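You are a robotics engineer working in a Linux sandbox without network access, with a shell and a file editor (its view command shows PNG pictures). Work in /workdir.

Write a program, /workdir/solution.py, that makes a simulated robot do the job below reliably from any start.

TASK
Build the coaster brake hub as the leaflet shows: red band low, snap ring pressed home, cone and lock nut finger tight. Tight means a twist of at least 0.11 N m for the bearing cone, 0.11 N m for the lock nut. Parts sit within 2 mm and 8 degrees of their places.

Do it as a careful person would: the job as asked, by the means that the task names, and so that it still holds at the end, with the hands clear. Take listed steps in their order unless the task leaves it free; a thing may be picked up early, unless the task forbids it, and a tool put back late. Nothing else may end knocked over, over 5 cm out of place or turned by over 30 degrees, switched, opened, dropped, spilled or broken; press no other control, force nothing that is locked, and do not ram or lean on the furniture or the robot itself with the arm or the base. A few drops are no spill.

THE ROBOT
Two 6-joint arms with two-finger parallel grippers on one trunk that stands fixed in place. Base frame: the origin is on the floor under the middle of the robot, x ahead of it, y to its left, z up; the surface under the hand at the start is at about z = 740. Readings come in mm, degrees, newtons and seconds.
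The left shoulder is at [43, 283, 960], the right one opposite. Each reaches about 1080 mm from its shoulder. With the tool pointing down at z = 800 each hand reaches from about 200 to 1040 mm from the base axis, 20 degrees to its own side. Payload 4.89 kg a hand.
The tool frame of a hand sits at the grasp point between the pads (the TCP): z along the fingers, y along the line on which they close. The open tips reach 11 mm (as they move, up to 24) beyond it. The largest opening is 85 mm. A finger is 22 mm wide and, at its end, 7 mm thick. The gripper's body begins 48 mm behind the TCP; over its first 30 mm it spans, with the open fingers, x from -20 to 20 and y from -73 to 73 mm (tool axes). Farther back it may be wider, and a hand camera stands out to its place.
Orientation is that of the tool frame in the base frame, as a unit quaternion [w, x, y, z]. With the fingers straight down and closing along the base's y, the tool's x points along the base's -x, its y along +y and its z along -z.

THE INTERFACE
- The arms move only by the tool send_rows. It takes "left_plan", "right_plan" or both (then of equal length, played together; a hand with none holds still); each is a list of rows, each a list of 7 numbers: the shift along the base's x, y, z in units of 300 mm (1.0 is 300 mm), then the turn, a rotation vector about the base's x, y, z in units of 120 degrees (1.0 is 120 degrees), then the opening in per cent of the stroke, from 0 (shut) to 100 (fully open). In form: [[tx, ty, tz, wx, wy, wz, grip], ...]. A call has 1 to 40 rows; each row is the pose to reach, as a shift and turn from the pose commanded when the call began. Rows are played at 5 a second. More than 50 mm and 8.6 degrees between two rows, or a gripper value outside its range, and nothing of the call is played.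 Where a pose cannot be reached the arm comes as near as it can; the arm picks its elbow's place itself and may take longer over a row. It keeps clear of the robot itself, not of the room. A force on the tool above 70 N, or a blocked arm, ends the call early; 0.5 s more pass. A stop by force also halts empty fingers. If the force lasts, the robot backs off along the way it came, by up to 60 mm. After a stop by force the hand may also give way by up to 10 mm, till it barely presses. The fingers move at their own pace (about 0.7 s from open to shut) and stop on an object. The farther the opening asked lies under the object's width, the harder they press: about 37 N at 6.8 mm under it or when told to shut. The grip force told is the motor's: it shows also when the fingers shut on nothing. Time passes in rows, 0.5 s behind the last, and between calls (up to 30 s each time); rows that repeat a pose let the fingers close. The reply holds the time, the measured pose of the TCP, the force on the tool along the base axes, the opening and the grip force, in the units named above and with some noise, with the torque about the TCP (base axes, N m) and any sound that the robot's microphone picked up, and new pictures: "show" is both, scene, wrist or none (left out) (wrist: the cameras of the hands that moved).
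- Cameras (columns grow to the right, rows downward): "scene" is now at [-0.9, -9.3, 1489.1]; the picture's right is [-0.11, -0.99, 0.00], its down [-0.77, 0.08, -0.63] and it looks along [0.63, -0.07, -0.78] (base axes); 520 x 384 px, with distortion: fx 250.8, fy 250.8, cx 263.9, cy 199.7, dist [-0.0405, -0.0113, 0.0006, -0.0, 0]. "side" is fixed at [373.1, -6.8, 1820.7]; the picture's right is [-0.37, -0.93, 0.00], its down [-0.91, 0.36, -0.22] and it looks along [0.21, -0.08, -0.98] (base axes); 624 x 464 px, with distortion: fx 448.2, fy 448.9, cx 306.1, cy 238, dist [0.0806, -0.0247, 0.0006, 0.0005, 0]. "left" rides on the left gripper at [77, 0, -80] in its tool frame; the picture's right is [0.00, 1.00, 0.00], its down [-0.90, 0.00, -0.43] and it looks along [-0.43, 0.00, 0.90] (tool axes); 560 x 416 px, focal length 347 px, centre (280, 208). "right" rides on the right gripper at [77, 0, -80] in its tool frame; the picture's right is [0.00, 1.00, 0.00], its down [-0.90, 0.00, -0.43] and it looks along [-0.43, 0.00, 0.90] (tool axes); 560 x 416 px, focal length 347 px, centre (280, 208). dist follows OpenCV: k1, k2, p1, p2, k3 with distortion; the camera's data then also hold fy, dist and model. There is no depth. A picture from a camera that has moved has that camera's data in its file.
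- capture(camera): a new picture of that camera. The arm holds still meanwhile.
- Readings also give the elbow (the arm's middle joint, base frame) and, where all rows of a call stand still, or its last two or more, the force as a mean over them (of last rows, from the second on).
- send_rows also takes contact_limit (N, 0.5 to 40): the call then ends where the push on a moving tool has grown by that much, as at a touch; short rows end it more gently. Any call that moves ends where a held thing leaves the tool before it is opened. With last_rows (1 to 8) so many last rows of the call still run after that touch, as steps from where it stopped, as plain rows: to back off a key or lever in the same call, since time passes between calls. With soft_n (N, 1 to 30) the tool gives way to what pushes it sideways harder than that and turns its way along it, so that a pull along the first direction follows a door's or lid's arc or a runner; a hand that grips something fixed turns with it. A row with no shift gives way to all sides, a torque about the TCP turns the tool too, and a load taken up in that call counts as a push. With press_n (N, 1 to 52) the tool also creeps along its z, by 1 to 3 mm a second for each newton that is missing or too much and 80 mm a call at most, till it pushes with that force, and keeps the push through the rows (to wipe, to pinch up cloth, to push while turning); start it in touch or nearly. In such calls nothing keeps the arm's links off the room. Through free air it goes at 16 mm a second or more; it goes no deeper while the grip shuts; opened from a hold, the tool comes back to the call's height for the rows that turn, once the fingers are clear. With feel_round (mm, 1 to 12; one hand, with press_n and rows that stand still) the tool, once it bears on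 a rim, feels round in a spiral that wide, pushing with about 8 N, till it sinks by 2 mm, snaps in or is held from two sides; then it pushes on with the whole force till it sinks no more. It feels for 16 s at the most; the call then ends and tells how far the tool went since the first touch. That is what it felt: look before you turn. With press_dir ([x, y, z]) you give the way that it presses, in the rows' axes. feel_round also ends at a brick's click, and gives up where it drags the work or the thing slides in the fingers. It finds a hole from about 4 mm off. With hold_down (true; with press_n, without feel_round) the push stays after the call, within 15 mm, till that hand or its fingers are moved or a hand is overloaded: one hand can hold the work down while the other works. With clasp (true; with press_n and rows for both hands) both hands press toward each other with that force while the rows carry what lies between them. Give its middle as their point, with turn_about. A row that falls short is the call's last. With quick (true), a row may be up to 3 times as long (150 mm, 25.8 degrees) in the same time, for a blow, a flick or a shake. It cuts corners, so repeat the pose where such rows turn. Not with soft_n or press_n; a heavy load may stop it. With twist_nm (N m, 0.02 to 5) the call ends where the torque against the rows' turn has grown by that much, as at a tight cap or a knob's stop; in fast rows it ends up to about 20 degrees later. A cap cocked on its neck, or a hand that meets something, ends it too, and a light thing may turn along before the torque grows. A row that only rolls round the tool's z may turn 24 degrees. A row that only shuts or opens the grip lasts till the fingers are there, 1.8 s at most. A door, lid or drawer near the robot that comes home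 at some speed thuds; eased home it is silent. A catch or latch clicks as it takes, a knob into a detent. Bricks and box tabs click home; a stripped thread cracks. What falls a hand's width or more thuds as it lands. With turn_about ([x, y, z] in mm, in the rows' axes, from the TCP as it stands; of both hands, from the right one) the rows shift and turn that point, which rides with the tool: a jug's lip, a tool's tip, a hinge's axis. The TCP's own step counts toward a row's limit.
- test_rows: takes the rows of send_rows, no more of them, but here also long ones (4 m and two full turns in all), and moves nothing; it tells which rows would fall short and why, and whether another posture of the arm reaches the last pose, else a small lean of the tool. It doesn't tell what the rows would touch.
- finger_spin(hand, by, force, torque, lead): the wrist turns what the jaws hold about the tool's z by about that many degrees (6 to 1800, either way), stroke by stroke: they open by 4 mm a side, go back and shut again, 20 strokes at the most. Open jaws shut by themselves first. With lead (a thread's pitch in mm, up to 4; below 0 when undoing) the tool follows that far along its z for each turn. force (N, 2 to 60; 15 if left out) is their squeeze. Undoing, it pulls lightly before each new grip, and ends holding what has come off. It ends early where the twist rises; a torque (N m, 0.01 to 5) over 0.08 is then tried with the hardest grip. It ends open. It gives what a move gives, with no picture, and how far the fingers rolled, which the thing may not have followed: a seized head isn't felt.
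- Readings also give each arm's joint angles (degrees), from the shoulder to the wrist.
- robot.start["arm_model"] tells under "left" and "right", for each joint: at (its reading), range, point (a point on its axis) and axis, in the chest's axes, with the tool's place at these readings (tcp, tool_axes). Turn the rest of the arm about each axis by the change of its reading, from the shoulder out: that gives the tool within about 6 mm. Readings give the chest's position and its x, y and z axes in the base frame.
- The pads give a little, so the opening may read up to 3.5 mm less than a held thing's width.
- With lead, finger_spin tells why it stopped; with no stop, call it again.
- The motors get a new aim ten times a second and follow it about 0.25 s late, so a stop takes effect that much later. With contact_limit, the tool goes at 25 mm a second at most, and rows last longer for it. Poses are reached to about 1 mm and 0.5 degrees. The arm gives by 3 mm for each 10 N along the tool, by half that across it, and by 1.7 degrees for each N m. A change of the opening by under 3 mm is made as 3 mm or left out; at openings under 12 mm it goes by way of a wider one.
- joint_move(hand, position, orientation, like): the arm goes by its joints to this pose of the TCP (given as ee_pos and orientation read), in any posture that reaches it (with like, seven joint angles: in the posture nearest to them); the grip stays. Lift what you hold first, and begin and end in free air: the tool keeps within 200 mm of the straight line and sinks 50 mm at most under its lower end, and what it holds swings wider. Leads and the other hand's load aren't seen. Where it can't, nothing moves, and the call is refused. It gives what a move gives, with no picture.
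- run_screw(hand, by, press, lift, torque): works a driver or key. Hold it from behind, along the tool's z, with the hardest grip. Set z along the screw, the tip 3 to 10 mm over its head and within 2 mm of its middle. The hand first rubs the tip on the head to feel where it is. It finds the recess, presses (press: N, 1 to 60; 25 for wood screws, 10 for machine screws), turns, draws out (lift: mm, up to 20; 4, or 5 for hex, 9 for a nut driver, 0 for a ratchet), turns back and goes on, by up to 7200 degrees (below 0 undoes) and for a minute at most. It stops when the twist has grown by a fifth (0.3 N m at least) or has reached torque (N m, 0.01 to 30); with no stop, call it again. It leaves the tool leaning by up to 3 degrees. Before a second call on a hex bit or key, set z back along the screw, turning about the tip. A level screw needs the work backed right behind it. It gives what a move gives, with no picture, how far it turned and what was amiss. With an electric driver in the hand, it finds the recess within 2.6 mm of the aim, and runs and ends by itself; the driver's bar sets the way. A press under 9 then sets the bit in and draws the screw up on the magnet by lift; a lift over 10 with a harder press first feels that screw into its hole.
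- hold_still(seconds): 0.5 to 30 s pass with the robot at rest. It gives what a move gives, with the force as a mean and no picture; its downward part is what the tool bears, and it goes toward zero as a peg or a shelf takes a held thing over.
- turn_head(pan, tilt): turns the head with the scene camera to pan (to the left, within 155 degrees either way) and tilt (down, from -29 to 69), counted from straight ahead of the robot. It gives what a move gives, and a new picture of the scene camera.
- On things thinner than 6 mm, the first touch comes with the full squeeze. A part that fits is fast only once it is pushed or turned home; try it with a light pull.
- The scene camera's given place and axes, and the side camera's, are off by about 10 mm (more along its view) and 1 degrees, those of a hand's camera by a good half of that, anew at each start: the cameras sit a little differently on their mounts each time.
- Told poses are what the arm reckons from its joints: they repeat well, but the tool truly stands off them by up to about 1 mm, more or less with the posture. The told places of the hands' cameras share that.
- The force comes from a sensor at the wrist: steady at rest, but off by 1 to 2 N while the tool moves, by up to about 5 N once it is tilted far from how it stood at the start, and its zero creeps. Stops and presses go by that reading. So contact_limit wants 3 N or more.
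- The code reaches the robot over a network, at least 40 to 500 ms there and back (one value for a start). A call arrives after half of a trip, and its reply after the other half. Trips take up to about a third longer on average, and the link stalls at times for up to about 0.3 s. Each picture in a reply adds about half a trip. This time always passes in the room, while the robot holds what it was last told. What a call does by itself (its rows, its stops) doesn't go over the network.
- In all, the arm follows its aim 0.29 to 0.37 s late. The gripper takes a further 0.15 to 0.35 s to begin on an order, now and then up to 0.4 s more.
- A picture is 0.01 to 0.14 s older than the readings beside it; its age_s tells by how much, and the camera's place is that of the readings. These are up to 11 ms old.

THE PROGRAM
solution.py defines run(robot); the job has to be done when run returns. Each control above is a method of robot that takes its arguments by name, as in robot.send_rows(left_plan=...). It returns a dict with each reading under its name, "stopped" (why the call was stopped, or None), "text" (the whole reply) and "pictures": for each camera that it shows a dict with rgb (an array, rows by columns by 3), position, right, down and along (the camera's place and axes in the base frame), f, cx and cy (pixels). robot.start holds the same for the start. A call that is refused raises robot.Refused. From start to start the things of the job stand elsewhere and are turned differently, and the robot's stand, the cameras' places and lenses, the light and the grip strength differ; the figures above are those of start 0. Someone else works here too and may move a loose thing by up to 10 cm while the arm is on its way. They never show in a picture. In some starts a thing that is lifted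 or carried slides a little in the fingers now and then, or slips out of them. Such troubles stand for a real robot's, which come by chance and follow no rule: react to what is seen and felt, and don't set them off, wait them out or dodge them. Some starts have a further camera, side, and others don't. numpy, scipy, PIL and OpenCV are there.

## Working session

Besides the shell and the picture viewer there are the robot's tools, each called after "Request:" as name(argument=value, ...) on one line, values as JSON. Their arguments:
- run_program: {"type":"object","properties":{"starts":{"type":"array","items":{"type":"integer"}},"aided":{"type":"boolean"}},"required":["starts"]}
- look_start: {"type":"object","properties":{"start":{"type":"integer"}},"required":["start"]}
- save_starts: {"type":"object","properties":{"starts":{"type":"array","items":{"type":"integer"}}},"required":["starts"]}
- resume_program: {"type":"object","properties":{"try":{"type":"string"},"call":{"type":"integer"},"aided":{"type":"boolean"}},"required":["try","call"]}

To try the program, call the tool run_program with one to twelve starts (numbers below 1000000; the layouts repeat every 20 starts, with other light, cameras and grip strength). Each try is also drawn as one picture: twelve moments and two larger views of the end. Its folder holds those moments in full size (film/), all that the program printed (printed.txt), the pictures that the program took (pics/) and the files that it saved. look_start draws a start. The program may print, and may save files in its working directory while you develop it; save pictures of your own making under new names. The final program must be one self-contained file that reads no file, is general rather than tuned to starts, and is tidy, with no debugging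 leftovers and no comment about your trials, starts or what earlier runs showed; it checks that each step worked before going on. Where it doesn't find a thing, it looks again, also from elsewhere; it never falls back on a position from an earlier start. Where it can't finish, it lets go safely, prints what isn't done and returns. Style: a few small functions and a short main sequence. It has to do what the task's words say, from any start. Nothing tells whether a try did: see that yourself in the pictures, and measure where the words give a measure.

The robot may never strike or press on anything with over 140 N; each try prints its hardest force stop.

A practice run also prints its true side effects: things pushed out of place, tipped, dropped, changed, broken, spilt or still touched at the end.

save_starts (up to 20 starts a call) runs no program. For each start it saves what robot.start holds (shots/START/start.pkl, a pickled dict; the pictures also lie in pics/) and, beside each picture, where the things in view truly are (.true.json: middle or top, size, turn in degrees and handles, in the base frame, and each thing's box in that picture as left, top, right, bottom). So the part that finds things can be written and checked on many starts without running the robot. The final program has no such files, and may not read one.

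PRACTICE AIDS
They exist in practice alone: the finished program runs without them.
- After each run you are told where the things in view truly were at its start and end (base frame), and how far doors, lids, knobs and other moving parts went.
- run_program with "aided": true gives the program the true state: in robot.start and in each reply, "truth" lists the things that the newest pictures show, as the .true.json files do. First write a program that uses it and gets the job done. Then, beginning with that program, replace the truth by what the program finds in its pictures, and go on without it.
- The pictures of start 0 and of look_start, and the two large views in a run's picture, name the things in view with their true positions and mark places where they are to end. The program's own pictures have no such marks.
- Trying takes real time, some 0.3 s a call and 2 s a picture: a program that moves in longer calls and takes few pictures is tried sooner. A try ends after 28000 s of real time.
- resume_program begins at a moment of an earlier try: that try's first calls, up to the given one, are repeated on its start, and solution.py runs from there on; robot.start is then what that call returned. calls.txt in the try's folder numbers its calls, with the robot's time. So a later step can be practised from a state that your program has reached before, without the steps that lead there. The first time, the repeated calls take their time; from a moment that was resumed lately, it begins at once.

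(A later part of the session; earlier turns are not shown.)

```bash
cd /workdir && cat src/c_arm.py src/d_vision.py
```

```text
# ---------------------------------------------------------------- the arms

DOWN = pose(axes=np.diag([-1.0, 1.0, -1.0]))
CAMERA = pose((77, 0, -80), np.array([[0, 1, 0], [-0.9025, 0, -0.4307], [-0.4307, 0, 0.9025]]).T)


def hand_pose(at, yaw, pitch=0.0):
    """The fingers point down; a positive pitch lifts them toward the yaw's direction, the camera trailing."""
    return pose(at) @ turn(yaw * Z) @ turn(-pitch * Y) @ DOWN


def tip_reach(width):
    """How far the finger tips lie beyond the TCP."""
    return np.sqrt(57.15 ** 2 - (width / 2 - 5) ** 2) - 32.6


@functools.lru_cache(200)
def hand_balls(width):
    """Balls (x, y, z, radius) that fill the hand, in the tool frame."""
    def fill(a, b, half, radius):
        line = np.linspace(a, b, int(np.hypot(*np.subtract(a, b)) / max(radius, 3)) + 2)
        return [(x, y, z, radius) for x in np.linspace(-half, half, int(2 * half / max(radius, 4.5)) + 1) for y, z in line]

    y, tip = width / 2, tip_reach(width)
    knuckle = (56 + 0.12 * width, -60 - 0.24 * width)
    finger = np.array(fill((y + 3.5, tip - 3.5), (y + 3.5, tip - 34), 7.5, 3.5) + fill((y + 0.5, tip - 0.5), (y + 6.5, tip - 0.5), 10, 0.5)
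                      + fill((y + 9, tip - 10), (y + 9, tip - 36), 5, 4) + fill((y + 7.5, tip - 43), (y + 25, tip - 49), 9, 7)
                      + fill((y + 11, tip - 56), (13, -78), 13, 7) + fill((y + 25, tip - 50), knuckle, 11, 8)
                      + fill(knuckle, (30, -88), 9, 10))
    palm = fill((-20, -58), (20, -58), 11, 10) + fill((-30, -80), (30, -80), 0, 20)
    wrist = [(0, 0, z, 40) for z in range(-128, -280, -25)] + [(x, y, -105, 12) for x, y in polar(26, np.arange(0, 360, 30))]
    camera = [(83, y, -97, 18) for y in (-4, 4)] + [(x, 0, -139 + x / 2, 8) for x in (45, 55, 65)]
    return np.r_[finger, finger * [1, -1, 1, 1], palm, wrist, camera]


def clearance(points, radii, bodies, limit):
    """Per row of balls, their least gap to the table and the bodies, up to the limit."""
    bottom = points[..., 2] - radii
    gap = np.minimum(bottom.min(1) - TABLE, limit)
    for body in bodies:
        middle = body.middle
        row, ball = np.nonzero(bottom - middle[2] - abs(body.T[2, :3]) @ (body.shape.high - body.shape.middle) < gap[:, None])
        near = np.linalg.norm(points[row, ball] - middle, axis=1) - body.shape.radius - radii[ball] < gap[row]
        if near.any():
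            np.minimum.at(gap, row[near], body.distance(points[row[near], ball[near]]) - radii[ball[near]])
    return gap


class Arm:
    def __init__(self, robot, side):
        self.robot, self.side, self.sign = robot, side, 1 if side == "left" else -1
        self.mount, self.bias, self.table_tint = np.zeros(6), np.zeros(3), None
        self.read(robot.start)
        self.aim, self.opening, self.astray, self.held = self.T, 85.0, False, None

    def read(self, reply):
        w, x, y, z = reply[self.side + "_orientation"]
        self.T = pose(self.bias + reply[self.side + "_ee_pos"], Rotation.from_quat([x, y, z, w]).as_matrix())
        self.force = np.array(reply.get(self.side + "_mean force", reply[self.side + "_contact_force"]))
        self.width = reply[self.side + "_width"]
        self.reply = reply
        return reply

    def posture(self, T):
        """For a stack of tool poses: the room left to the joints' limits, the last joint's angle, and balls along the links."""
        def dot(a, b):
            return np.sum(a * b, -1)

        base, tool = np.array([60, 420 * self.sign, 960]), T[:, :3, 2]
        wrist = T[:, :3, 3] - 242 * tool - base
        bearing = np.arctan2(wrist[:, 1], wrist[:, 0]) + self.sign * np.arcsin(134 / np.maximum(np.hypot(*wrist.T[:2]), 134))
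        out = np.c_[np.cos(bearing), np.sin(bearing), 0 * bearing]
        across = np.cross(Z, out)
        link = unit(np.cross(tool, across))
        joint = wrist - 100 * link
        x, z = dot(joint, out), joint[:, 2]
        bend = np.arccos(np.clip((x * x + z * z - 425 ** 2 - 392 ** 2) / (2 * 425 * 392), -1, 1))
        shoulder = np.arctan2(x, z) - np.arctan2(392 * np.sin(bend), 425 + 392 * np.cos(bend))
        nod = np.degrees(shoulder + bend + np.arctan2(link[:, 2], dot(link, out)))
        roll = np.degrees(np.arctan2(dot(np.cross(link, T[:, :3, 0]), tool), -dot(T[:, :3, 0], link)))
        room = np.minimum.reduce([np.degrees(bend) - 14, 155 - np.degrees(bend), 215 - nod, nod + 20,
                                  68 - abs(angle(tool, across) - 90), 168 - abs(roll)])
        elbow = 425 * (np.sin(shoulder)[:, None] * out + np.cos(shoulder)[:, None] * Z)
        inward = -self.sign * across
        forearm_end = joint - 127 * inward
        lines = ((elbow + 7 * inward, forearm_end, 9), (forearm_end - 20 * inward, joint, 4), (joint - 20 * link, wrist, 4))
        return room, roll, base + np.concatenate([np.linspace(a, b, n, axis=1) for a, b, n in lines], 1)

    def room(self, poses, bodies, width=None, held=None, limit=20.0):
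        """The clearance of arm, hand and held part at each tool pose; far below zero where the arm cannot take it."""
        T, hand = np.array(poses).reshape(-1, 4, 4), hand_balls(self.opening if width is None else width)
        if held is not None:
            hand = np.r_[hand, np.pad(apply(held.T, held.shape.points[::3]), ((0, 0), (0, 1)))]
        joints, _, links = self.posture(T)
        camera = T[:, :3, :3] @ [83, 0, -97] + T[:, :3, 3]
        fine = (joints > 0) & (np.linalg.norm(links[:, :13] - camera[:, None], axis=-1).min(1) > 90)
        points = np.concatenate([hand[:, :3] @ T[fine, :3, :3].transpose(0, 2, 1) + T[fine, None, :3, 3], links[fine]], 1)
        gaps = np.full(len(T), -99.0)
        gaps[fine] = clearance(points, np.r_[hand[:, 3], np.full(links.shape[1], 50.0)], bodies, limit)
        return gaps

    def between(self, A, B, step=45.0, turn_step=8.0):
        """Poses from A (left out) to B, rolling the way that the last joint allows."""
        lean = [swing(-Z, T[:3, 2]) for T in (A, B)]
        yaw = [heading(-(inv(s) @ T)[:3, 0]) for s, T in zip(lean, (A, B))]
        roll = self.posture(np.array([A, B]))[1]
        spin = roll[1] - roll[0] + wrap(yaw[1] - yaw[0] - roll[1] + roll[0])
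        lean = [rotvec(s) for s in lean]
        count = int(max(np.linalg.norm(B[:3, 3] - A[:3, 3]) / step, 1.15 * np.hypot(spin, np.linalg.norm(lean[1] - lean[0])) / turn_step)) + 1
        return [pose(A[:3, 3] * (1 - s) + B[:3, 3] * s) @ turn(lean[0] * (1 - s) + lean[1] * s) @ hand_pose((0, 0, 0), yaw[0] + s * spin)
                for s in np.arange(1, count + 1) / count]

    def play(self, poses, **options):
        """Sends the poses as rows. Returns why the arm stopped early, or None."""
        for first in range(0, len(poses), 40):
            part = poses[first:first + 40]
            rows = [[*((T[:3, 3] - self.aim[:3, 3]) / 300).tolist(), *(rotvec(T @ inv(self.aim)) / 120).tolist(), self.opening / 0.85]
                    for T in part]
            try:
                reply = self.read(self.robot.send_rows(**{self.side + "_plan": rows}, **options))
            except self.robot.Refused as refusal:
                raise Failed("a move was refused: %s" % refusal)
            self.aim = part[-1]
            if reply["stopped"] or "press_n" in options:
                self.aim, self.astray = self.T, True
            if reply["stopped"]:
                return reply["stopped"]
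        return None

    def line(self, goal, step=45.0, rest=1, **options):
        return self.play(self.between(self.aim, goal, step) + [goal] * rest, **options)

    def go(self, goal, step=45.0):
        """A straight move through free air, corrected until the arm is there."""
        for _ in range(3):
            self.check(self.line(goal, step, rest=2))
            if self.arrived():
                return
        raise Failed("the %s arm does not reach its goal" % self.side)

    def check(self, stopped):
        if stopped:
            raise Failed("the %s arm was stopped: %s" % (self.side, stopped))

    def arrived(self):
        """After a free move: brings the reckoned aim in line with the readings."""
        shift, spin = self.T[:3, 3] - self.aim[:3, 3], rotvec(self.T @ inv(self.aim))
        there = np.linalg.norm(shift) < (0.7 if self.astray else 1.6) and np.linalg.norm(spin) < (0.25 if self.astray else 0.5)
        if not there:
            self.aim = self.T
        self.astray = False
        return there

    def clear(self, A, B, bodies, need):
        """Whether the straight way from A to B keeps the gap that need asks for at each of its poses."""
        path = np.array(self.between(A, B, 12, 6))
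        smooth = np.abs(np.diff(self.posture(path)[1])).max(initial=0) < 40
        return smooth and (self.room(path, bodies, held=self.held) >= need(path[:, :3, 3])).all()

    def route(self, goal, bodies):
        """Waypoints of a clear way to the goal, or None."""
        def ways_out(T, gap):
            """Per height: waypoints from T straight up, or first back along the tool, then maybe toward open ground."""
            inward = (np.array([520, 170 * self.sign, 0]) - T[:3, 3]) * [1, 1, 0]
            for back, pull in ((0, 0), (50, 0), (0, 0.3), (50, 0.6)):
                first = shifted(T, -back * T[:3, 2])
                way = [T, first, shifted(first, pull * inward + max(height - first[2, 3], 0) * Z)]
                if all(self.clear(A, B, bodies, lambda at: gap) for A, B in zip(way, way[1:])):
                    yield [T] + [B for A, B in zip(way, way[1:]) if np.linalg.norm(A - B) > 1]

        def need(at):
            return np.minimum.reduce([np.minimum(gap + 0.15 * np.linalg.norm(at - T[:3, 3], axis=1), 14) for T, gap in ends])

        ends = [(T, min(0.75 * gap - 0.7, 12)) for T, gap in zip((self.aim, goal), self.room([self.aim, goal], bodies, held=self.held))]
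        if ends[1][1] < -0.7:
            return None
        for height in (850, 890, 930, 980, 1040, 1100):
            for out, back in itertools.product(*(itertools.islice(ways_out(*end), 2 + 2 * (height > 950)) for end in ends)):
                if self.clear(out[-1], back[-1], bodies, need):
                    return out[1:] + back[::-1]
        return None

    def travel(self, goal, bodies):
        stops = self.route(goal, bodies)
        if stops is None:
            raise Failed("the %s arm finds no clear way" % self.side)
        self.check(self.play([T for A, B in zip([self.aim] + stops, stops) for T in self.between(A, B) + [B]] + [goal]))
        if not self.arrived():
            self.go(goal)

    def settle(self, goal):
        """Brings the tool closer over the goal than a plain move does."""
        for near_enough in (0.35, 0.45, 0.5, 0.55, 0.6, 0.7, 0.8):
            miss = (self.T - goal)[:3, 3] * [1, 1, 0]
            if np.linalg.norm(miss) < near_enough:
                break
            self.check(self.line(shifted(self.aim, -0.6 * miss)))
        note('   settle', near_enough, (self.T - goal)[:3, 3])  #dev

    def sink(self, height, step=4.0, push=8):
        """Goes straight down to the height, or till it touches. Returns how far above that height it is."""
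        stopped = self.line(shifted(self.aim, (height - self.T[2, 3]) * Z), step, contact_limit=push)
        if stopped and "left the tool" in stopped:
            self.check(stopped)
        note('   sink', (stopped or '')[30:60], '%.1f' % (self.T[2, 3] - height), self.force)  #dev
        return self.T[2, 3] - height

    def wiggle(self, centre):
        """Slides about on the rim that the tool or its load bears on, until that sinks in or is held from all sides.
        Returns whether it has sunk."""
        rim, free = self.T[2, 3], self.force[:2]
        for radius, count in ((0.9, 6), (1.8, 10), (2.7, 12)):
            blocked = 0
            for way in np.arange(count) * 360 / count:
                self.check(self.line(pose((*(centre[:2, 3] + polar(radius, way)), rim - 1.8), centre[:3, :3]), rest=2))
                note('     wiggle', radius, way, (self.T - centre)[:2, 3], '%.1f' % (self.T[2, 3] - rim), self.force)  #dev
                if self.T[2, 3] < rim - 0.8:
                    return True
                blocked += np.linalg.norm(self.force[:2] - free) > 5
            if blocked > count / 2:
                break
        return False

    def rise(self, by, step=12.0):
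        """Goes straight up with empty fingers."""
        goal = shifted(self.aim, by * Z)
        if self.line(goal, step):
            self.go(goal, step)

    def grip(self, opening):
        self.opening = float(np.clip(opening, 0, 85))
        self.play([self.aim] * 3)

    def spin(self, **options):
        reply = self.read(self.robot.finger_spin(hand=self.side, **options))
        self.aim, self.opening, self.astray = self.T, self.width, True
        return reply

    def holds(self):
        """Whether the fingers still bear on the part that they took."""
        return self.held is not None and self.width > self.opening + 3

    def photo(self):
        return View(self.robot.capture(camera=self.side)["pictures"][self.side], self)


# ---------------------------------------------------------------- pictures

FINGER = Shape((-37.5, 0, rectangle(-11.5, 11.5, -0.3, 7.5)), (-44, -6, rectangle(-9, 9, 6, 13.5)), (-80, -37, rectangle(-17, 17, 0, 36)))

# The bright flanks of the open fingers, drawn in the tool's y and z.
FLANKS = Shape(spacing=1, painted=[(rectangle(y, y + 5.2, -26.4, 7.8), 10.9) for y in (44.2, -49.4)])


class View:
    """A hand camera's picture, placed by the arm's present estimate of the camera's mount."""

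    def __init__(self, picture, arm):
        self.rgb, self.arm, self.focal = np.ascontiguousarray(picture["rgb"]), arm, picture["f"]
        self.centre = np.array([picture["cx"], picture["cy"]]) - 0.5
        self.smooth = cv2.GaussianBlur(np.float32(self.rgb), (0, 0), 0.7)
        axes = Rotation.from_matrix(np.array([picture["right"], picture["down"], picture["along"]]).T).as_matrix()
        self.told = pose(arm.bias + picture["position"], axes)
        self.tool = self.told @ inv(CAMERA)
        self.fingers = [Body("finger", self.tool @ turn(a * Z) @ pose((0, arm.width / 2, tip_reach(arm.width))), FINGER) for a in (0, 180)]
        self.place(arm.mount)

    def place(self, mount):
        self.T = self.told @ pose(mount[:3]) @ turn(mount[3:])
        self.eye = self.T[:3, 3]

    def project(self, points):
        p = (points - self.eye) @ self.T[:3, :3]
        return p[..., :2] / np.maximum(p[..., 2:], 1) * self.focal + self.centre

    def rays(self, pixels):
        flat = (pixels - self.centre) / self.focal
        return unit(flat @ self.T[:3, :2].T + self.T[:3, 2])

    def inside(self, pixels, margin=2):
        return ((pixels > margin) & (pixels < np.array(self.rgb.shape[1::-1]) - 1 - margin)).all(-1)

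    def tints(self):
        red, green, blue = np.moveaxis(np.log(self.smooth + 4), -1, 0)
        return np.stack([red - green, blue - green, green], -1)

    def materials(self):
        """Per material, how likely each pixel shows it."""
        tints = self.tints() - self.arm.table_tint
        odds = {name: sum((1 + np.sum(((tints - np.float32(mid)) / np.float32(spread)) ** 2, -1) / 6) ** -4.5 / np.float32(np.prod(spread))
                          for mid, spread in modes) for name, modes in COLOURS.items()}
        total = sum(odds.values())
        return {name: value / total for name, value in odds.items()}

    def open_to_view(self, bodies):
        """1 for the pixels that show neither the fingers nor one of the bodies; boards and base plate count as ground."""
        mask = np.zeros(self.rgb.shape[:2], np.uint8)
        for body in (*self.fingers, *bodies):
            depth = (body.middle - self.eye) @ self.T[:3, 2]
            if body.kind not in SEATS and depth > 20 and self.inside(self.project(body.middle), -1.5 * self.focal * body.shape.radius / depth):
                body.paint(mask, self.project, 6.5 if body.kind == "fixture" else -1e9)
        return np.float32(1 - cv2.dilate(mask, np.ones((3, 3))))


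def ray_gaps(a, b, pixels_a, pixels_b):
    """By how many pixels matched rays of two views miss each other, and how far off they meet."""
    u, v, base = a.rays(pixels_a), b.rays(pixels_b), b.eye - a.eye
    normal = np.cross(u, v)
    size = np.linalg.norm(normal, axis=1) + 1e-9
    depths = np.array([np.sum(np.cross(base, w) * normal, 1) / size ** 2 for w in (v, u)])
    return normal @ base / size * a.focal / np.hypot(*depths), depths


def match_features(views):
    sift, matcher, found = cv2.SIFT_create(1500, contrastThreshold=0.006, enable_precise_upscale=True), cv2.BFMatcher(), []
    for view in views:
        mask = np.full(view.rgb.shape[:2], 255, np.uint8)
        mask[245:, :185] = mask[245:, 375:] = 0
        keys, codes = sift.detectAndCompute(cv2.cvtColor(view.rgb, cv2.COLOR_RGB2GRAY), mask)
        found.append((view, np.array([key.pt for key in keys]), codes))
    pairs = []
    for (a, at_a, codes_a), (b, at_b, codes_b) in itertools.combinations([f for f in found if len(f[1]) > 2], 2):
        good = [(m.queryIdx, m.trainIdx) for m, n in matcher.knnMatch(codes_a, codes_b, k=2) if m.distance < 0.72 * n.distance]
        if len(good) > 8:
            u, v = at_a[[i for i, _ in good]], at_b[[j for _, j in good]]
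            gaps, depths = ray_gaps(a, b, u, v)
            height = a.eye[2] + a.rays(u)[:, 2] * depths[0]
            keep = np.flatnonzero((abs(gaps) < 30) & (depths.min(0) > 90) & (depths.max(0) < 900) & (height > TABLE - 60))
            keep = keep[np.argsort(u[keep, 0])][::len(keep) // 120 + 1]
            if len(keep) > 6:
                pairs.append((a, b, u[keep], v[keep]))
    return pairs


def table_tint(views):
    """The commonest greenish tint in the pictures."""
    tints = np.concatenate([view.tints()[:240:4, ::4].reshape(-1, 3) for view in views])
    tints = tints[(tints[:, :2] < -0.02).all(1)]
    middle = np.median(tints, 0)
    for reach in (0.1, 0.06, 0.04):
        middle = np.median(tints[np.linalg.norm((tints - middle)[:, :2], axis=1) < reach], 0)
    return middle


def calibrate(arm, views):
    """Finds how the camera truly sits on the hand, from what its pictures have in common and from the open fingers in them."""
    def misses(mount):
        for view in views:
            view.place(mount)
        return np.concatenate([ray_gaps(*pair)[0] for pair in pairs])

    def anchored(spin):
        return np.r_[apply(inv(CAMERA) @ frame, FLANKS.middle) - apply(turn(spin), seen), spin]

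    pairs, still, frame = match_features(views), copy.copy(views[0]), pose(axes=np.array([Y, Z, X]).T)
    if len(pairs) < 6:
        raise Failed("the %s camera sees too little to be calibrated" % arm.side)
    for scale in (4, 1.2, 0.4):
        arm.mount = least_squares(misses, arm.mount, loss="cauchy", f_scale=scale, x_scale=[1, 1, 1, 0.15, 0.15, 0.15]).x
    still.smooth, still.fingers = np.mean([view.smooth for view in views], 0), []
    for _ in range(2):
        still.place(arm.mount)
        flanks = [Body("flanks", still.tool @ pose(at) @ frame, FLANKS) for at in (0 * X, X * 2, -X * 2, Z * 2, -Z * 2)]
        best = max(flanks, key=lambda body: fit(body, [still], freedom([4, 4, 4], [0, 0, 0])))
        seen = apply(inv(still.T), best.middle)
        arm.mount = anchored(least_squares(lambda spin: misses(anchored(spin)), arm.mount[3:], loss="cauchy", f_scale=0.4).x)
    arm.table_tint = table_tint(views)
    return np.median(abs(misses(arm.mount)))


def sample(image, pixels):
    flat = np.float32(pixels).reshape(-1, pixels.shape[-2], 2)
    return cv2.remap(image, flat, None, cv2.INTER_LINEAR, borderMode=cv2.BORDER_REPLICATE).reshape(pixels.shape[:-1] + image.shape[2:])


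def seen_edges(body, view, others=()):
    """The points and tangents, in the body's own frame, of the edges that the view shows."""
    points, tangents = body.shape.edges(apply(inv(body.T), view.eye))
    world = apply(body.T, points)
    keep = view.inside(view.project(world), 4) & (world[:, 2] > TABLE - 3)
    for cover in (body, *view.fingers, *others):
        keep[keep] = ~cover.hides(world[keep], view.eye)
    return points[keep], tangents[keep]


def edge_offsets(view, points, tangents, reach):
    """For edge points: the picture's normal, how far along it a contrast lies (pixels), and how strong that is."""
    at = view.project(points)
    along = unit(view.project(points + 0.2 * tangents) - at)
    normal = along[:, ::-1] * [1, -1]
    steps = np.arange(-reach - 1, reach + 1.01, 0.5)
    line = at[:, None] + steps[:, None] * normal[:, None]
    colours = sum(sample(view.smooth, line + k * along[:, None]) for k in (-1.2, 0, 1.2)) / 3
    slope = np.linalg.norm(colours[:, 2:] - colours[:, :-2], axis=-1) / (colours.mean((1, 2))[:, None] + 30)
    left, mid, right = slope[:, :-2], slope[:, 1:-1], slope[:, 2:]
    merit = np.sqrt(mid) * ((mid >= left) & (mid > right)) * np.exp(-0.5 * (steps[2:-2] / reach) ** 2)
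    best = np.arange(len(at)), merit.argmax(1)
    fine = 0.25 * (left[best] - right[best]) / np.minimum(left[best] - 2 * mid[best] + right[best], -1e-6)
    return normal, steps[2:-2][best[1]] + np.clip(fine, -0.5, 0.5), np.clip((mid[best] * (merit[best] > 0) - 0.04) / 0.12, 0, 1)


def freedom(shift, spin, axes=np.eye(3)):
    """The motions that a fit may make: the spread of shifts along, and of turns about, the axes."""
    moves = np.zeros((6, 6))
    moves[:3, :3], moves[3:, 3:] = axes * shift, axes * spin
    return moves


def fit(body, views, moves, others=(), reaches=(8, 5, 3, 2, 1.5)):
    """Moves the body until its edges lie on those in the pictures. Returns the share of them that do."""
    start, pivot, x, share = body.T, body.middle, np.zeros(6), 0.0
    for reach in reaches:
        edges = [(view, *seen_edges(body, view, others)) for view in views]
        edges = [edge for edge in edges if len(edge[1])]
        if not edges:
            return 0.0
        for _ in range(3):
            rows = []
            for view, points, tangents in edges:
                points = apply(body.T, points)
                normal, offset, strength = edge_offsets(view, points, tangents @ body.T[:3, :3].T, reach)
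                local = (points - view.eye) @ view.T[:3, :3]
                pull = np.c_[normal, -np.sum(normal * local[:, :2], 1) / local[:, 2]] @ view.T[:3, :3].T * (view.focal / local[:, 2:])
                rows.append(np.c_[pull, np.radians(np.cross(points - body.middle, pull)), offset, strength])
            rows = np.concatenate(rows)
            J, offset, strength, step = rows[:, :6] @ moves, rows[:, 6], rows[:, 7], np.zeros(6)
            for _ in range(4):
                weight = 0.5 * strength / (1 + ((offset - J @ step) / (0.35 * reach)) ** 2) ** 2 * 1.5 / reach
                step = np.linalg.solve(J.T * weight @ J + np.eye(6), J.T @ (weight * offset) - x)
            x = x + step
            body.T = pose((moves @ x)[:3]) @ turn((moves @ x)[3:], pivot) @ start
            share = np.mean(strength * np.exp(-0.5 * ((offset - J @ step) / 0.8) ** 2))
    return share
```

```bash
cd /workdir && cat src/e_find.py src/f_plan.py
```

```text
# ---------------------------------------------------------------- finding things

CELL = 3.0
GRID = np.stack(np.meshgrid(np.arange(240, 1080, CELL), np.arange(-660, 660, CELL), [TABLE]), -1)[:, :, 0]


def ground(points, bodies):
    """The points, moved to the height of the table, board or base plate under them."""
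    height = np.full(points.shape[:-1], TABLE)
    for body in bodies:
        if body.kind in GROUND:
            top = body.shape.layers[0]
            height[top.distance(apply(inv(body.T), points) * [1, 1, 0] + Z) < 0] = TABLE + top.z1
    return np.concatenate([points[..., :2], height[..., None]], -1)


def mosaic(views, material, points, known=()):
    """How much the views agree that they show the material at the points."""
    total, count = 0, 0.3
    for view in views:
        pixels, free = view.project(points), view.open_to_view(known)
        weight = view.inside(pixels) * (np.linalg.norm(points - view.eye, axis=-1) < 580)
        total, count = total + weight * sample(view.materials[material] * free, pixels), count + weight * sample(free, pixels)
    return np.float32(total / count)


def contrast_kernel(mask, band):
    """Weights that take the mean inside the mask, less the mean of a band around it."""
    rim = cv2.dilate(mask, cv2.getStructuringElement(cv2.MORPH_ELLIPSE, (2 * band + 1,) * 2)) - mask
    return np.float32(mask / max(mask.sum(), 1) - rim / max(rim.sum(), 1))


def match_flat(layers, yaws):
    """The best poses on the table for flat outlines, each given with a mosaic that it should stand out in."""
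    found = []
    for yaw in yaws:
        score = 0
        for image, outlines, band in layers:
            half = int(max(abs(outline).max() for outline in outlines) * 1.42 / CELL) + band + 1
            mask = np.zeros((2 * half + 1,) * 2, np.uint8)
            for outline in outlines:
                cv2.fillPoly(mask, [np.int32((outline @ turn(yaw * Z)[:2, :2].T / CELL + half) * 16)], 1, shift=4)
            score = score + cv2.filter2D(image, -1, contrast_kernel(mask, band), borderType=cv2.BORDER_CONSTANT)
        found.append((score.max(), pose(GRID.reshape(-1, 3)[score.argmax()]) @ turn(yaw * Z)))
    return max(found, key=lambda item: item[0])


def find_table(views):
    """Per cell of the grid, how far inside the table top it lies."""
    green = cv2.morphologyEx(np.uint8(mosaic(views, "table", GRID) > 0.6), cv2.MORPH_OPEN, np.ones((7, 7)))
    if not green.any():
        raise Failed("the table is not to be seen")
    top = cv2.fillConvexPoly(np.zeros_like(green), cv2.convexHull(cv2.findNonZero(green)), 1)
    return cv2.distanceTransform(np.pad(top, 1), cv2.DIST_L2, 3)[1:-1, 1:-1] * CELL


def find_furniture(views, table):
    """The two boards, the fixture and the leaflet."""
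    flat, yaws, found = freedom([3, 3, 0], [0, 0, 3]), range(0, 360, 4), []
    wood, steel = mosaic(views, "wood", GRID + 12 * Z), mosaic(views, "steel", GRID + 25 * Z)
    for kind, seats in SEATS.items():
        outlines = [SHAPES[part].layers[-1].loops[0] + at[:2] for part, at, _ in seats if part not in METALS]
        board = Body(kind, match_flat([(wood, SHAPES[kind].layers[0].loops, 4), (steel / 2, outlines, 2)], yaws)[1])
        fit(board, views, flat)
        wood[board.distance(GRID + 6 * Z) < 0] = 0
        found.append(board)
    steel = mosaic(views, "steel", GRID + 33 * Z) * (ground(GRID, found)[..., 2] == TABLE) * (table > 0)
    found.append(Body("fixture", match_flat([(steel, [circle(20), np.array(ARM_OUTLINE)], 3)], yaws)[1]))
    fit(found[-1], views, flat)
    paper = mosaic(views, "steel", GRID + 3 * Z, found) * (GRID[..., 0] > found[-1].T[0, 3] + 50)
    front = match_flat([(paper, [rectangle(0, 60, -210, 210)], 5), (-paper, [rectangle(-20, 0, -210, 210)], 1)], range(-40, 41, 2))[1]
    found.append(Body("leaflet", front @ turn(90 * X)))
    return found


@functools.lru_cache(None)
def rests(kind, tilt):
    """The poses in which a part may rest at that tilt, its middle over the origin."""
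    shape, found = SHAPES[kind], []
    spins = range(0, 360, 45 if tilt else 15) if kind == "brake shoe" else PHASES.get(kind, [0])
    yaws = range(0, 180 if tilt == 90 and kind not in ONE_WAY else 360, 45 if tilt in LEANING[kind] else 20) if tilt % 180 else [0]
    for yaw, spin in itertools.product(yaws, spins):
        T = turn(yaw * Z) @ turn(tilt * Y) @ turn(spin * Z)
        found.append(shifted(T, -apply(T, shape.middle) * [1, 1, 0] - apply(T, shape.points)[:, 2].min() * Z))
    return found


class Patch:
    """The part of a view around a point, at about a millimetre to the pixel, as evidence for a material."""

    def __init__(self, view, centre, radius, material, known):
        self.view, self.size = view, 2 * int(radius) + 1
        self.scale = (centre - view.eye) @ view.T[:3, 2] / view.focal
        self.corner = view.project(centre) - int(radius) / self.scale
        free, warp = view.open_to_view(known), np.c_[np.eye(2), -self.corner] * self.scale
        self.free, self.evidence = (cv2.warpAffine(cv2.GaussianBlur(image, (0, 0), 0.3 / self.scale), warp, (self.size,) * 2)
                                    for image in (free, free * view.materials[material]))

    def project(self, points):
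        return (self.view.project(points) - self.corner) * self.scale

    def rate(self, body, shifts):
        """For shifts of the body: how well its silhouette stands out, and how much of it can be seen."""
        mask = body.paint(np.zeros((self.size,) * 2, np.uint8), self.project)
        left, top, width, height = cv2.boundingRect(mask)
        mask = np.pad(mask[top:top + height, left:left + width], 4)
        at = self.project(body.middle + shifts) - self.project(body.middle) + [left - 4, top - 4]
        return [sample(cv2.filter2D(image, -1, kernel, anchor=(0, 0), borderType=cv2.BORDER_CONSTANT), at)
                for image, kernel in ((self.evidence, contrast_kernel(mask, 4)), (self.free, np.float32(mask / max(mask.sum(), 1))))]


def patches(views, kind, centre, reach, known):
    """Patches of the nearest views that show the place."""
    views = [view for view in views if view.inside(view.project(centre), 5) and 60 < (centre - view.eye) @ view.T[:3, 2] < 520]
    views = sorted(views, key=lambda view: np.linalg.norm(centre - view.eye))[:7]
    return [Patch(view, centre, 1.3 * (SHAPES[kind].radius + reach) + 8, METALS.get(kind, "steel"), known) for view in views]


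def standing_out(body, near, shifts=np.zeros((1, 3))):
    contrast, seen = np.sum([patch.rate(body, shifts) for patch in near], 0)
    return contrast / np.maximum(seen, 0.4 + 0.2 * len(near))


def evidence(body, views, known):
    """How well the views show the body's place, and how well the body stands out there."""
    near = patches(views, body.kind, body.middle, 3, known)
    if not near:
        return 0, 0
    shifts = np.array([(x, y, 0) for x in range(-3, 4) for y in range(-3, 4)])
    return sum(patch.rate(body, shifts)[1][24] for patch in near), standing_out(body, near, shifts).max()


def missing(body, views, known):
    seen, contrast = evidence(body, views, known)
    body.last = (seen, contrast)  #dev
    return seen > 0.7 and contrast < 0.2


def band_share(shell, views):
    """How much of the place where the shell should have its band is red."""
    band, reds = apply(shell.T, np.c_[circle(21.6), np.full(60, 25)]), [0]
    for view in views:
        seen = band[~shell.hides(band, view.eye)]
        if len(seen):
            tint = sample(view.tints() - view.arm.table_tint, view.project(seen))
            reds.extend((tint[:, 0] > 0.4) & (tint[:, 1] > -0.15))
    return np.mean(reds)


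def fit_resting(body, views, known, propped):
    """Fits a part that rests flat or, if propped, leans on something. A shoe on its side may also have rolled."""
    moves, reaches = freedom([3, 3, 3 * propped], [6 * propped, 6 * propped, 8]), (5, 3, 2, 1.5)
    if body.kind == "brake shoe" and abs(body.T[2, 2]) < 0.5:
        rolling, floor = moves.copy(), body.lowest
        rolling[2, 2], rolling[3:, 3] = 2, 15 * body.T[:3, 2]
        fit(body, views, rolling, known, reaches)
        body.T = shifted(body.T, (floor - body.lowest) * Z)
    return fit(body, views, moves, known, reaches)


def recognise(kind, views, centre, known, reach=10, guess=None):
    """The part near a place, in the pose that suits the views best, and how well it does (about 1.4 if it is there)."""
    near = patches(views, kind, centre, reach, known)
    if not near:
        return None, 0
    views, steps = [patch.view for patch in near], np.arange(-reach, reach + 0.1)
    base, places = ground(centre, known), ground(centre + np.array([(x, y, 0) for x in steps for y in steps]), known)
    guesses = []
    for tilt in (0, *LEANING[kind], *LYING.get(kind, ())):
        scores = [(standing_out(Body(kind, shifted(T, base)), near, places - base), T) for T in rests(kind, tilt)]
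        for score, T in sorted(scores, key=lambda item: -item[0].max())[:3]:
            guesses.append((score.max(), tilt in LEANING[kind], shifted(T, places[score.argmax()])))
    least, found = max(score for score, _, _ in guesses) - 0.2, []
    if guess is not None:
        guesses += [(1, True, guess), (1, False, guess)]
    for score, propped, T in guesses:
        if score > least:
            body = Body(kind, T)
            merit = fit_resting(body, views, known, propped) + standing_out(body, near)[0]
            merit += 0.3 * band_share(body, views) if kind == "hub shell" else 0
            tilt = angle(body.T[:3, 2], Z)
            merit += 0.2 * (T is guess and tilt < 1 and T[2, 3] > base[2] + 4 and not propped)
            found.append((body, merit - 0.14 * propped - 0.3 * (propped and tilt < 3) + 0.04 * (tilt < 1) + 0.04 * (T is guess)))
    found.sort(key=lambda item: -item[1]); found[0][0].alts = found  #dev
    return max(found, key=lambda item: item[1])


def shining_through(body, views, others):
    """The share of the other bodies' edges that are to be seen although the body should hide them."""
    shares = [0.25] * 5
    for other in others:
        if other.distance(apply(body.T, body.shape.points)).min() < 20:
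            rest, other = [cover for cover in others if cover is not other], Body(other.kind, other.T, other.shape)
            fit(other, views, freedom([0.5, 0.5, 0.5], [0, 0, 0]), rest, (3, 2, 1.5))
            for view in views:
                points, tangents = seen_edges(other, view, rest)
                hidden = body.hides(apply(other.T, points), view.eye)
                if hidden.any():
                    _, offset, strength = edge_offsets(view, apply(other.T, points[hidden]), tangents[hidden] @ other.T[:3, :3].T, 1.5)
                    shares.extend(strength * np.exp(-0.5 * (offset / 0.8) ** 2))
    return np.mean(shares)


def fit_spin(body, views, known, spins):
    """Turns the body about its axis by the one of the spins that suits the views best."""
    trials = [Body(body.kind, body.T @ turn(spin * Z)) for spin in spins]
    shares = [fit(trial, views, freedom([0.5, 0.5, 0.5], [0, 0, 4], body.T[:3, :3]), known, (3, 2, 1.5)) for trial in trials]
    note('   spins', np.array(shares), np.array([heading(t.T[:3, 0]) for t in trials]).round())  #dev
    body.T = trials[np.argmax(shares)].T


def search(kind, views, known, table):
    """Looks for a part all over the table."""
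    shape = SHAPES[kind]
    points, size = ground(GRID, known) + min(shape.middle[2], 15) * Z, min(shape.radius, 25) / CELL
    image = mosaic(views, METALS.get(kind, "steel"), points, known) * (table > 6)
    peaks = cv2.GaussianBlur(image, (0, 0), 0.5 * size) - cv2.GaussianBlur(image, (0, 0), 1.3 * size)
    if len(LEANING[kind]) > 1:
        outline = Body(kind, np.eye(4)).paint(np.zeros((31, 31), np.uint8), lambda p: p[:, :2] / CELL + 15)
        peaks = np.maximum(peaks, cv2.filter2D(image, -1, contrast_kernel(outline, 2)))
    found, top = [(None, 0)], max(peaks.max(), 0.1)
    while peaks.max() > 0.25 * top and len(found) < 9 and found[-1][1] < 1.2:
        centre = points.reshape(-1, 3)[peaks.argmax()]
        peaks[np.linalg.norm(points - centre, axis=-1) < shape.radius + 12] = 0
        found.append(recognise(kind, views, centre, known, 8 + int(0.25 * shape.radius)))
    return max(found, key=lambda item: item[1])


# ---------------------------------------------------------------- grasps

PITCHES = np.array([14, 28, 42, 52, 64, 77, 90, 135])


class Grasp:
    """A tool pose in a part's frame, the jaws closing along the part's y."""

    def __init__(self, T, width, pitch, side, merit):
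        self.T, self.width, self.pitch, self.side, self.merit = T, width, pitch, side, merit


@functools.lru_cache(None)
def grasps(kind):
    """The grasps in which only the pads meet the part, the firmest first."""
    found = []
    for (width, x, low, high), pitch, side in itertools.product(GRIPS[kind], np.r_[0, PITCHES, -PITCHES], (0, 4, -4, 7.5, -7.5)):
        tip, hand = tip_reach(width), hand_balls(width + 3)
        for z, yaw in itertools.product({high - 1.5, (low + high) / 2 if high - low > 7 else high - 1.5}, (0, 180) if x else (0,)):
            firmest = 0
            for depth in (1.5, 2.5, 3.5, 5, 7, 10, 14):
                T = hand_pose((x, 0, z), yaw, pitch) @ pose((side, 0, depth - tip))
                line = apply(inv(T), np.linspace((x, 0, low), (x, 0, high), 40))
                margin = np.minimum(11 - abs(line[:, 0]), tip - line[:, 2])
                covered = np.mean(margin > 0.8) * (high - low)
                firm = min(covered / min(high - low, 12), 1) + min(margin.max(), 4.5) / 4.5
                if covered > 1.9 and firm > firmest + 0.03 and (SHAPES[kind].distance(apply(T, hand[:, :3])) - hand[:, 3]).min() > 0.7:
                    found.append(Grasp(T, width, pitch, side, firm - abs(pitch) / 45 - 0.3 * (pitch > 0) - 0.005 * depth))
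                    firmest = firm
    return sorted(found, key=lambda grasp: -grasp.merit)


def rate(arm, poses, bodies, width, enough):
    """Up to 2 for tool poses with enough room, for the fingers to open and on the way up, and with an easy posture.
    Far below zero for impossible ones."""
    skew = abs(poses[:, 2, 1])
    room = np.where((skew < min(skew.min() + 0.03, 0.3)) & (poses[:, 2, 2] < -0.15), float(enough), 0)
    for height, opening in ((0, width + 2 * enough), (0, width), (15, width + 2 * enough), (45, width + 2 * enough)):
        fine = room > 0.3
        if not fine.any():
            return np.full(len(poses), -99.0)
        room[fine] = np.minimum(room[fine], arm.room(pose(height * Z) @ poses[fine], bodies, opening, limit=enough))
    joints, roll, _ = arm.posture(poses)
    ease = np.minimum(joints, 30) / 60 + 0.5 - abs(roll) / 500 - np.maximum(-arm.sign * poses[:, 1, 3], 0) / 800
    return np.where(room > 0.3, room / enough + ease - 8 * skew, -99)


class Way:
    """How an arm is to carry a part: the grasp, the part's pose in the tool frame, and its poses at the start and the goal."""

    def __init__(self, arm, grasp, held, start, goal):
        self.arm, self.grasp, self.held, self.start, self.goal = arm, grasp, held, start, goal


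def plan(arms, part, goals, bodies, steepest=180):
    """The best way to carry the part to one of the goals, or None."""
    spins = np.array([turn(a * Z) for a in SPINS.get(part.kind, np.arange(0, 360, 15))])
    starts = [part.T]
    if part.kind not in ONE_WAY and part.T[2, 2] < 0.5:
        starts.append(part.T @ turn(180 * X, part.shape.middle))
    if len(spins) == 24 and part.T[2, 2] < 0.999:
        starts = [T @ turn(heading(T[2, :2]) * Z) for T in starts]
    best, top = None, -50
    for grasp in [grasp for grasp in grasps(part.kind) if abs(grasp.pitch) < steepest]:
        if grasp.merit + 4 < top + 0.15:
            break
        for arm, start in itertools.product(arms, starts):
            at_start = grasp.merit + rate(arm, start @ spins @ grasp.T, bodies, grasp.width, 4.5)
            for k in np.argsort(-at_start)[:2]:
                if at_start[k] + 2 > top:
                    merit = at_start[k] + rate(arm, np.array(goals) @ spins[k] @ grasp.T, bodies, grasp.width, 1.5)
                    if merit.max() > top:
                        top, best = merit.max(), Way(arm, grasp, inv(spins[k] @ grasp.T), start, goals[merit.argmax()])
    return best
```

```bash
cd /workdir && cat src/g_bench.py
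```

```text
# ---------------------------------------------------------------- looking and fetching

# Hand poses from which an arm sees its side of the table: x, y, yaw (both mirrored for the right arm) and pitch.
OVERVIEW = [(440, 430, 0, -10), (420, 120, 0, -12), (590, 50, 20, -12), (600, 230, 85, -5), (560, 300, -30, 20),
            (600, 330, -90, 0), (640, 490, -15, -15), (800, 420, 10, -15), (790, 230, -50, -5), (740, 80, 15, -8)]
AXLE_TOP = TABLE + SHAPES["fixture"].high[2]


def view_pose(target, distance, yaw, pitch):
    """The hand pose that has the target a little above the middle of its picture."""
    T = hand_pose((0, 0, 0), yaw, pitch)
    camera = T @ CAMERA @ turn(4 * X)
    return shifted(T, target - distance * camera[:3, 2] - camera[:3, 3])


class Bench:
    """The two arms, and what is known about the things in front of them."""

    def __init__(self, robot):
        self.arms = [Arm(robot, side) for side in ("left", "right")]
        self.furniture, self.loose, self.built = [], [], []
        self.fixture = self.table = None

    def bodies(self, but=None):
        return [body for body in self.furniture + self.loose + self.built if body is not but]

    def park(self, but=None):
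        for arm in self.arms:
            home = hand_pose((380, 560 * arm.sign, 1100), 0)
            if arm is not but and np.linalg.norm(arm.aim - home) > 5:
                arm.travel(home, self.bodies())

    def overview(self, arm, height=1045):
        self.park(but=arm)
        views = []
        for x, y, yaw, pitch in OVERVIEW:
            goal = hand_pose((x, y * arm.sign, height), yaw * arm.sign, pitch)
            if arm.room([goal], self.bodies())[0] > 10:
                arm.travel(goal, self.bodies())
                if arm.opening < 85:
                    arm.grip(85)
                views.append(arm.photo())
        return views

    def look(self, arm, target, count=2, distance=190, pitches=(-25, -10, 5)):
        """Pictures of a place from directions that differ, with nothing in between."""
        self.park(but=arm)
        bodies, views = self.bodies(), []
        poses = [view_pose(target, distance + back, yaw, pitch) for back in (0, 35, 80) for pitch in pitches for yaw in range(-120, 121, 30)]
        gaps = np.minimum(arm.room(poses, bodies), arm.room(poses, bodies, 70))
        poses = [T for T, gap in zip(poses, gaps) if gap > 10 and T[2, 3] > 850]
        eyes = np.array([(T @ CAMERA)[:3, 3] for T in poses]).reshape(-1, 3)
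        around = target + np.c_[polar(12, np.arange(0, 360, 60)), np.zeros(6)]
        others = [body for body in bodies if body.distance(target[None])[0] > 12]
        hidden = np.array([sum(body.hides(around, eye).mean() for body in others) for eye in eyes])
        for _ in range(count):
            spread = np.min([angle(eyes - target, view.eye - target) for view in views], 0) if views else -angle(eyes - target, Z) / 2
            effort = np.array([np.linalg.norm(rotvec(T @ inv(arm.aim))) for T in poses])
            merit = 1.5 * np.minimum(spread, 30) - effort / 6 - np.linalg.norm(eyes - target, axis=1) / 4 - 60 * hidden
            goal = next((poses[k] for k in np.argsort(-merit)[:8] if arm.route(poses[k], bodies)), None)
            if goal is None:
                raise Failed("the %s arm finds no place to look from" % arm.side)
            arm.travel(goal, bodies)
            views.append(arm.photo())
        return views

    def survey(self):
        """Calibrates the cameras, finds everything, and brings both arms to agree on where the axle is."""
        views = []
        for arm in self.arms:
            views.append(self.overview(arm))
            calibrate(arm, views[-1])
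        self.table = find_table(views[0] + views[1])
        self.furniture = find_furniture(views[0] + views[1], self.table)
        self.fixture = self.furniture[2]
        self.take_stock(views[0] + views[1])
        for arm, far in zip(self.arms[::-1], views[::-1]):
            near = self.look(arm, self.fixture.T[:3, 3] + 80 * Z, 5, 170, (-20, 0, 20))
            calibrate(arm, far + near)
            seen = Body("fixture", self.fixture.T)
            share = fit(seen, near, freedom([3, 3, 3], [0, 0, 1]), self.loose)
            if share < 0.25:
                raise Failed("the axle is not to be seen clearly")
            arm.bias = (self.fixture.T - seen.T)[:3, 3] * [1, 1, 0]
            arm.aim, arm.T = shifted(arm.aim, arm.bias), shifted(arm.T, arm.bias)
            note(arm.side, 0, arm.mount); note('  fixture %.2f' % share, seen.T[:3, 3], 'bias', arm.bias)  #dev

    def lacking(self):
        """The kinds of the parts that are neither built in nor known to lie somewhere, the largest first."""
        kinds = [step.kind for step in STEPS[len(self.built):]]
        for part in self.loose:
            kinds.remove(part.kind)
        return sorted(kinds, key=lambda kind: -SHAPES[kind].radius)

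    def take_stock(self, views):
        """Finds the parts that are not built in yet: where they were last seen, on their seats, or anywhere."""
        self.loose = [part for part in self.loose if not missing(part, views, self.bodies(but=part))]
        for board in self.furniture[:2]:
            for kind, seat, _ in SEATS[board.kind]:
                part = Body(kind, board.T @ pose(seat))
                if kind in self.lacking() and evidence(part, views, self.bodies())[1] > 0.4:
                    self.loose.append(part)
                note('  seat', kind, np.array(evidence(part, views, self.bodies(but=part))))  #dev
        for kind in self.lacking():
            part, merit = search(kind, views, self.bodies(), self.table)
            if merit > 0.9:
                self.loose.append(part)
            note('  found', kind, '%.2f' % merit, *((part.middle, 'tilt %.0f' % angle(part.T[:3, 2], Z)) if part else ()))  #dev

    def on_axle(self, part):
        return np.linalg.norm((part.middle - self.fixture.T[:3, 3])[:2]) < 18

    def lose(self, part):
        self.loose.remove(part)
        raise Failed("the %s is no longer where it was" % part.kind)

    def nearer_arm(self, point):
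        return self.arms[0] if point[1] > 30 else self.arms[1]

    def inspect(self, part):
        """Takes a close look at a part and its neighbours."""
        views = self.look(self.nearer_arm(part.middle), part.middle)
        found, merit = recognise(part.kind, views, part.middle, self.bodies(but=part), guess=part.T)
        note('  inspect %.2f' % merit, found.middle, found.middle - part.middle, 'tilt %.1f' % angle(found.T[:3, 2], Z), 'yaw %.0f' % heading(found.T[:3, 0]), ['%.2f/%d' % (m, angle(b.T[:3, 2], Z)) for b, m in found.alts[1:5]])  #dev
        if merit < 0.85:
            self.lose(part)
        part.T = found.T
        if part.kind == "hub sprocket":
            fit_spin(part, views, self.bodies(but=part), SPINS[part.kind])
        for other in self.loose:
            if other is not part and np.linalg.norm(other.middle - part.middle) < 130 and missing(other, views, self.bodies(but=other)):
                self.lose(other)

    def free_spots(self, kind, near):
        """Places to put a part down: its free pedestals, or else places on the table or a board with much room around them."""
        spots = [apply(self.furniture[0].T, seat) for name, seat, _ in SEATS["ring board"] if name == kind]
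        spots = [spot for spot in spots if all(part.distance(spot[None])[0] > 40 for part in self.loose)]
        if spots:
            return spots
        spots = ground(GRID[::13, ::13][(self.table[::13, ::13] > 70)], self.furniture)
        spots = spots[(abs(spots[:, 0] - 560) < 190) & (abs(spots[:, 1]) < 480)]
        rims = spots[:, None] + np.c_[polar(40, np.arange(0, 360, 30)), np.zeros(12)]
        spots = spots[(ground(rims, self.furniture)[..., 2] == spots[:, 2:]).all(1)]
        board = self.furniture[1]
        room = np.min([body.distance(spots) for body in self.bodies(but=board)]
                      + [peg.distance(apply(inv(board.T), spots)) for peg in board.shape.layers[1:]], 0)
        merit, chosen = np.where(room > 35, np.minimum(room, 110) - np.linalg.norm(spots - near, axis=1) / 10, -999), []
        while len(chosen) < 4 and merit.max() > -999:
            chosen.append(spots[merit.argmax()])
            merit[np.linalg.norm(spots - chosen[-1], axis=1) < 90] = -999
        return chosen

    def way_to_stand(self, part):
        """A way to stand a part up on a free spot or, failing that, to lay it down there with its top toward the robot."""
        def on_spots(turns):
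            return [shifted(T, spot - apply(T, part.shape.middle) * [1, 1, 0] - apply(T, part.shape.points)[:, 2].min() * Z)
                    for spot in spots for T in turns]

        spots = self.free_spots(part.kind, part.middle)
        spins = [turn(a * Z) for a in ((0, 180) if part.kind == "brake shoe" else range(0, 360, 15))]
        yaws = [turn(a * Z) for a in range(0, 360, 30)]
        facing = [turn(a * Z) for a in (150, 180, 210)]
        lying = [turn(-heading(part.T[:3, 2]) * Z) @ pose(axes=part.T[:3, :3])]
        if part.T[2, 2] < -0.5:
            lying = [turn(LYING[part.kind][0] * Y) @ spin for spin in spins]
        for turns in (yaws, [yaw @ turn(13 * Y) @ spin for yaw in yaws for spin in spins], [yaw @ T for yaw in facing for T in lying]):
            way = spots and plan(self.arms, part, on_spots(turns), self.bodies(but=part))
            if way:
                return way
        raise Failed("the %s cannot be gripped where it is" % part.kind)

    def pick(self, part, way):
        arm, grasp, others = way.arm, way.grasp, self.bodies(but=part)
        note('  plan', arm.side, 'pitch', grasp.pitch, 'side', grasp.side, 'held', way.held[:3, 3], 'yaws %.0f %.0f' % (heading(-(way.start @ inv(way.held))[:3, 0]), heading(-(way.goal @ inv(way.held))[:3, 0])), 'tilts %.0f %.0f' % tuple(angle((T @ inv(way.held))[:3, 2], -Z) for T in (way.start, way.goal)), way.goal[:3, 3])  #dev
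        self.park(but=arm)
        arm.grip(grasp.width + 9)
        part.T = way.start
        arm.travel(shifted(part.T @ inv(way.held), 40 * Z), self.bodies())
        view = arm.photo()
        if missing(part, [view], others):
            self.lose(part)
        share = fit(part, [view], freedom([0.7, 0.7, 0], [0, 0, 1]), others, (5, 3, 2, 1.5))
        note('  hover %.2f' % share, np.array(part.last), (part.T - way.start)[:3, 3])  #dev
        goal = part.T @ inv(way.held)
        arm.go(shifted(goal, 25 * Z))
        if arm.sink(goal[2, 3] + 3) > 1.5 or arm.sink(goal[2, 3] - 0.2, 0.8, 5) > 1.7:
            raise Failed("the fingers meet something beside the %s" % part.kind)
        at = arm.T
        arm.grip(grasp.width - 8)
        note('  grip', arm.width, (at - goal)[:3, 3], arm.force)  #dev
        if abs(arm.width - grasp.width) > 3.5:
            raise Failed("the %s is not between the fingers" % part.kind)
        arm.held = Body(part.kind, inv(at) @ part.T)
        arm.held.T = shifted(arm.held.T, (way.held - arm.held.T)[1, 3] * Y)
        self.loose.remove(part)
        self.lift(arm, 40)

    def lift(self, arm, least):
        """Raises the held part straight up, and right off the axle if it is on that."""
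        part = Body(arm.held.kind, arm.aim @ arm.held.T)
        by = max(AXLE_TOP + 12 - part.T[2, 3], least) if self.on_axle(part) else least
        arm.check(arm.line(shifted(arm.aim, by * Z), 5, contact_limit=25))

    def see_held(self, arm):
        """Measures how the part sits between the fingers now: as it was taken, unless it has clearly slid."""
        view = arm.photo()
        axes, start = view.tool[:3, :3], view.tool @ arm.held.T
        pivot, best = apply(view.tool, (tip_reach(arm.width) - 4) * Z), Body(arm.held.kind, start)
        top = fit(best, [view], freedom([1, 1, 0.15], [0.5, 0.5, 0.5]), (), (5, 3, 2, 1.5)) + 0.17
        first = top - 0.17; alt = 0  #dev
        for x, z, lean in itertools.product((0, -3, 3), (0, 3, 6), (0, -9, 9)):
            part = Body(arm.held.kind, pose(axes @ [x, 0, z]) @ turn(lean * axes[:, 1], pivot) @ start)
            share = fit(part, [view], freedom([1, 0.5, 1], [0.3, 2, 0.3], axes))
            alt = max(alt, share)  #dev
            if share > top:
                top, best = share, part
        note('  in hand %.2f (slid %.2f)' % (first, alt), (best.T - start)[:3, 3] @ axes, rotvec(best.T @ inv(start)) @ axes, 'width', arm.width, 'SLID' * (alt > first + 0.17), true_held(arm, view, best))  #dev
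        arm.held.T = inv(view.tool) @ best.T
        return view

    def let_go(self, arm):
        """Opens the fingers and draws them up."""
        arm.held = None
        arm.grip(arm.width + 8)
        arm.rise(15, 4)
        arm.rise(25)

    def set_down(self, arm, goal):
        arm.travel(shifted(goal @ inv(arm.held.T), 25 * Z), self.bodies())
        self.see_held(arm)
        tool = goal @ inv(arm.held.T)
        arm.go(shifted(tool, 6 * Z), 10)
        arm.sink(tool[2, 3] - 2, 1, 4)
        rest = goal if goal[2, 2] < 0.9 else pose(goal[:3, 3]) @ swing(goal[:3, 2], Z) @ pose(axes=goal[:3, :3])
        self.loose.append(Body(arm.held.kind, rest))
        self.let_go(arm)

    def put_aside(self, arm):
        """Lifts the held part clear and stands it on a free spot."""
        self.lift(arm, 5)
        goals = np.array([pose(spot) @ turn(a * Z) for spot in self.free_spots(arm.held.kind, arm.aim[:3, 3]) for a in range(0, 360, 30)])
        if not len(goals):
            raise Failed("there is no room to put the %s down" % arm.held.kind)
        self.set_down(arm, goals[rate(arm, pose(2 * Z) @ goals @ inv(arm.held.T), self.bodies(), arm.width, 2).argmax()])

    def fetch(self, kind, goals):
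        """Takes up a part of that kind so that it can go to one of the goals, standing it up first if need be."""
        for _ in range(5):
            parts = [part for part in self.loose if part.kind == kind]
            if not parts:
                raise Failed("no %s is to be seen" % kind)
            part = max(parts, key=lambda part: part.T[2, 2] + 3 * self.on_axle(part))
            if not self.on_axle(part):
                self.inspect(part)
            way = plan(self.arms, part, goals, self.bodies(but=part), 45) if part.T[2, 2] > 0.9 else None
            if way:
                self.pick(part, way)
                return way
            way = self.way_to_stand(part)
            self.pick(part, way)
            self.set_down(way.arm, way.goal)
        raise Failed("the %s does not stay upright" % kind)
```

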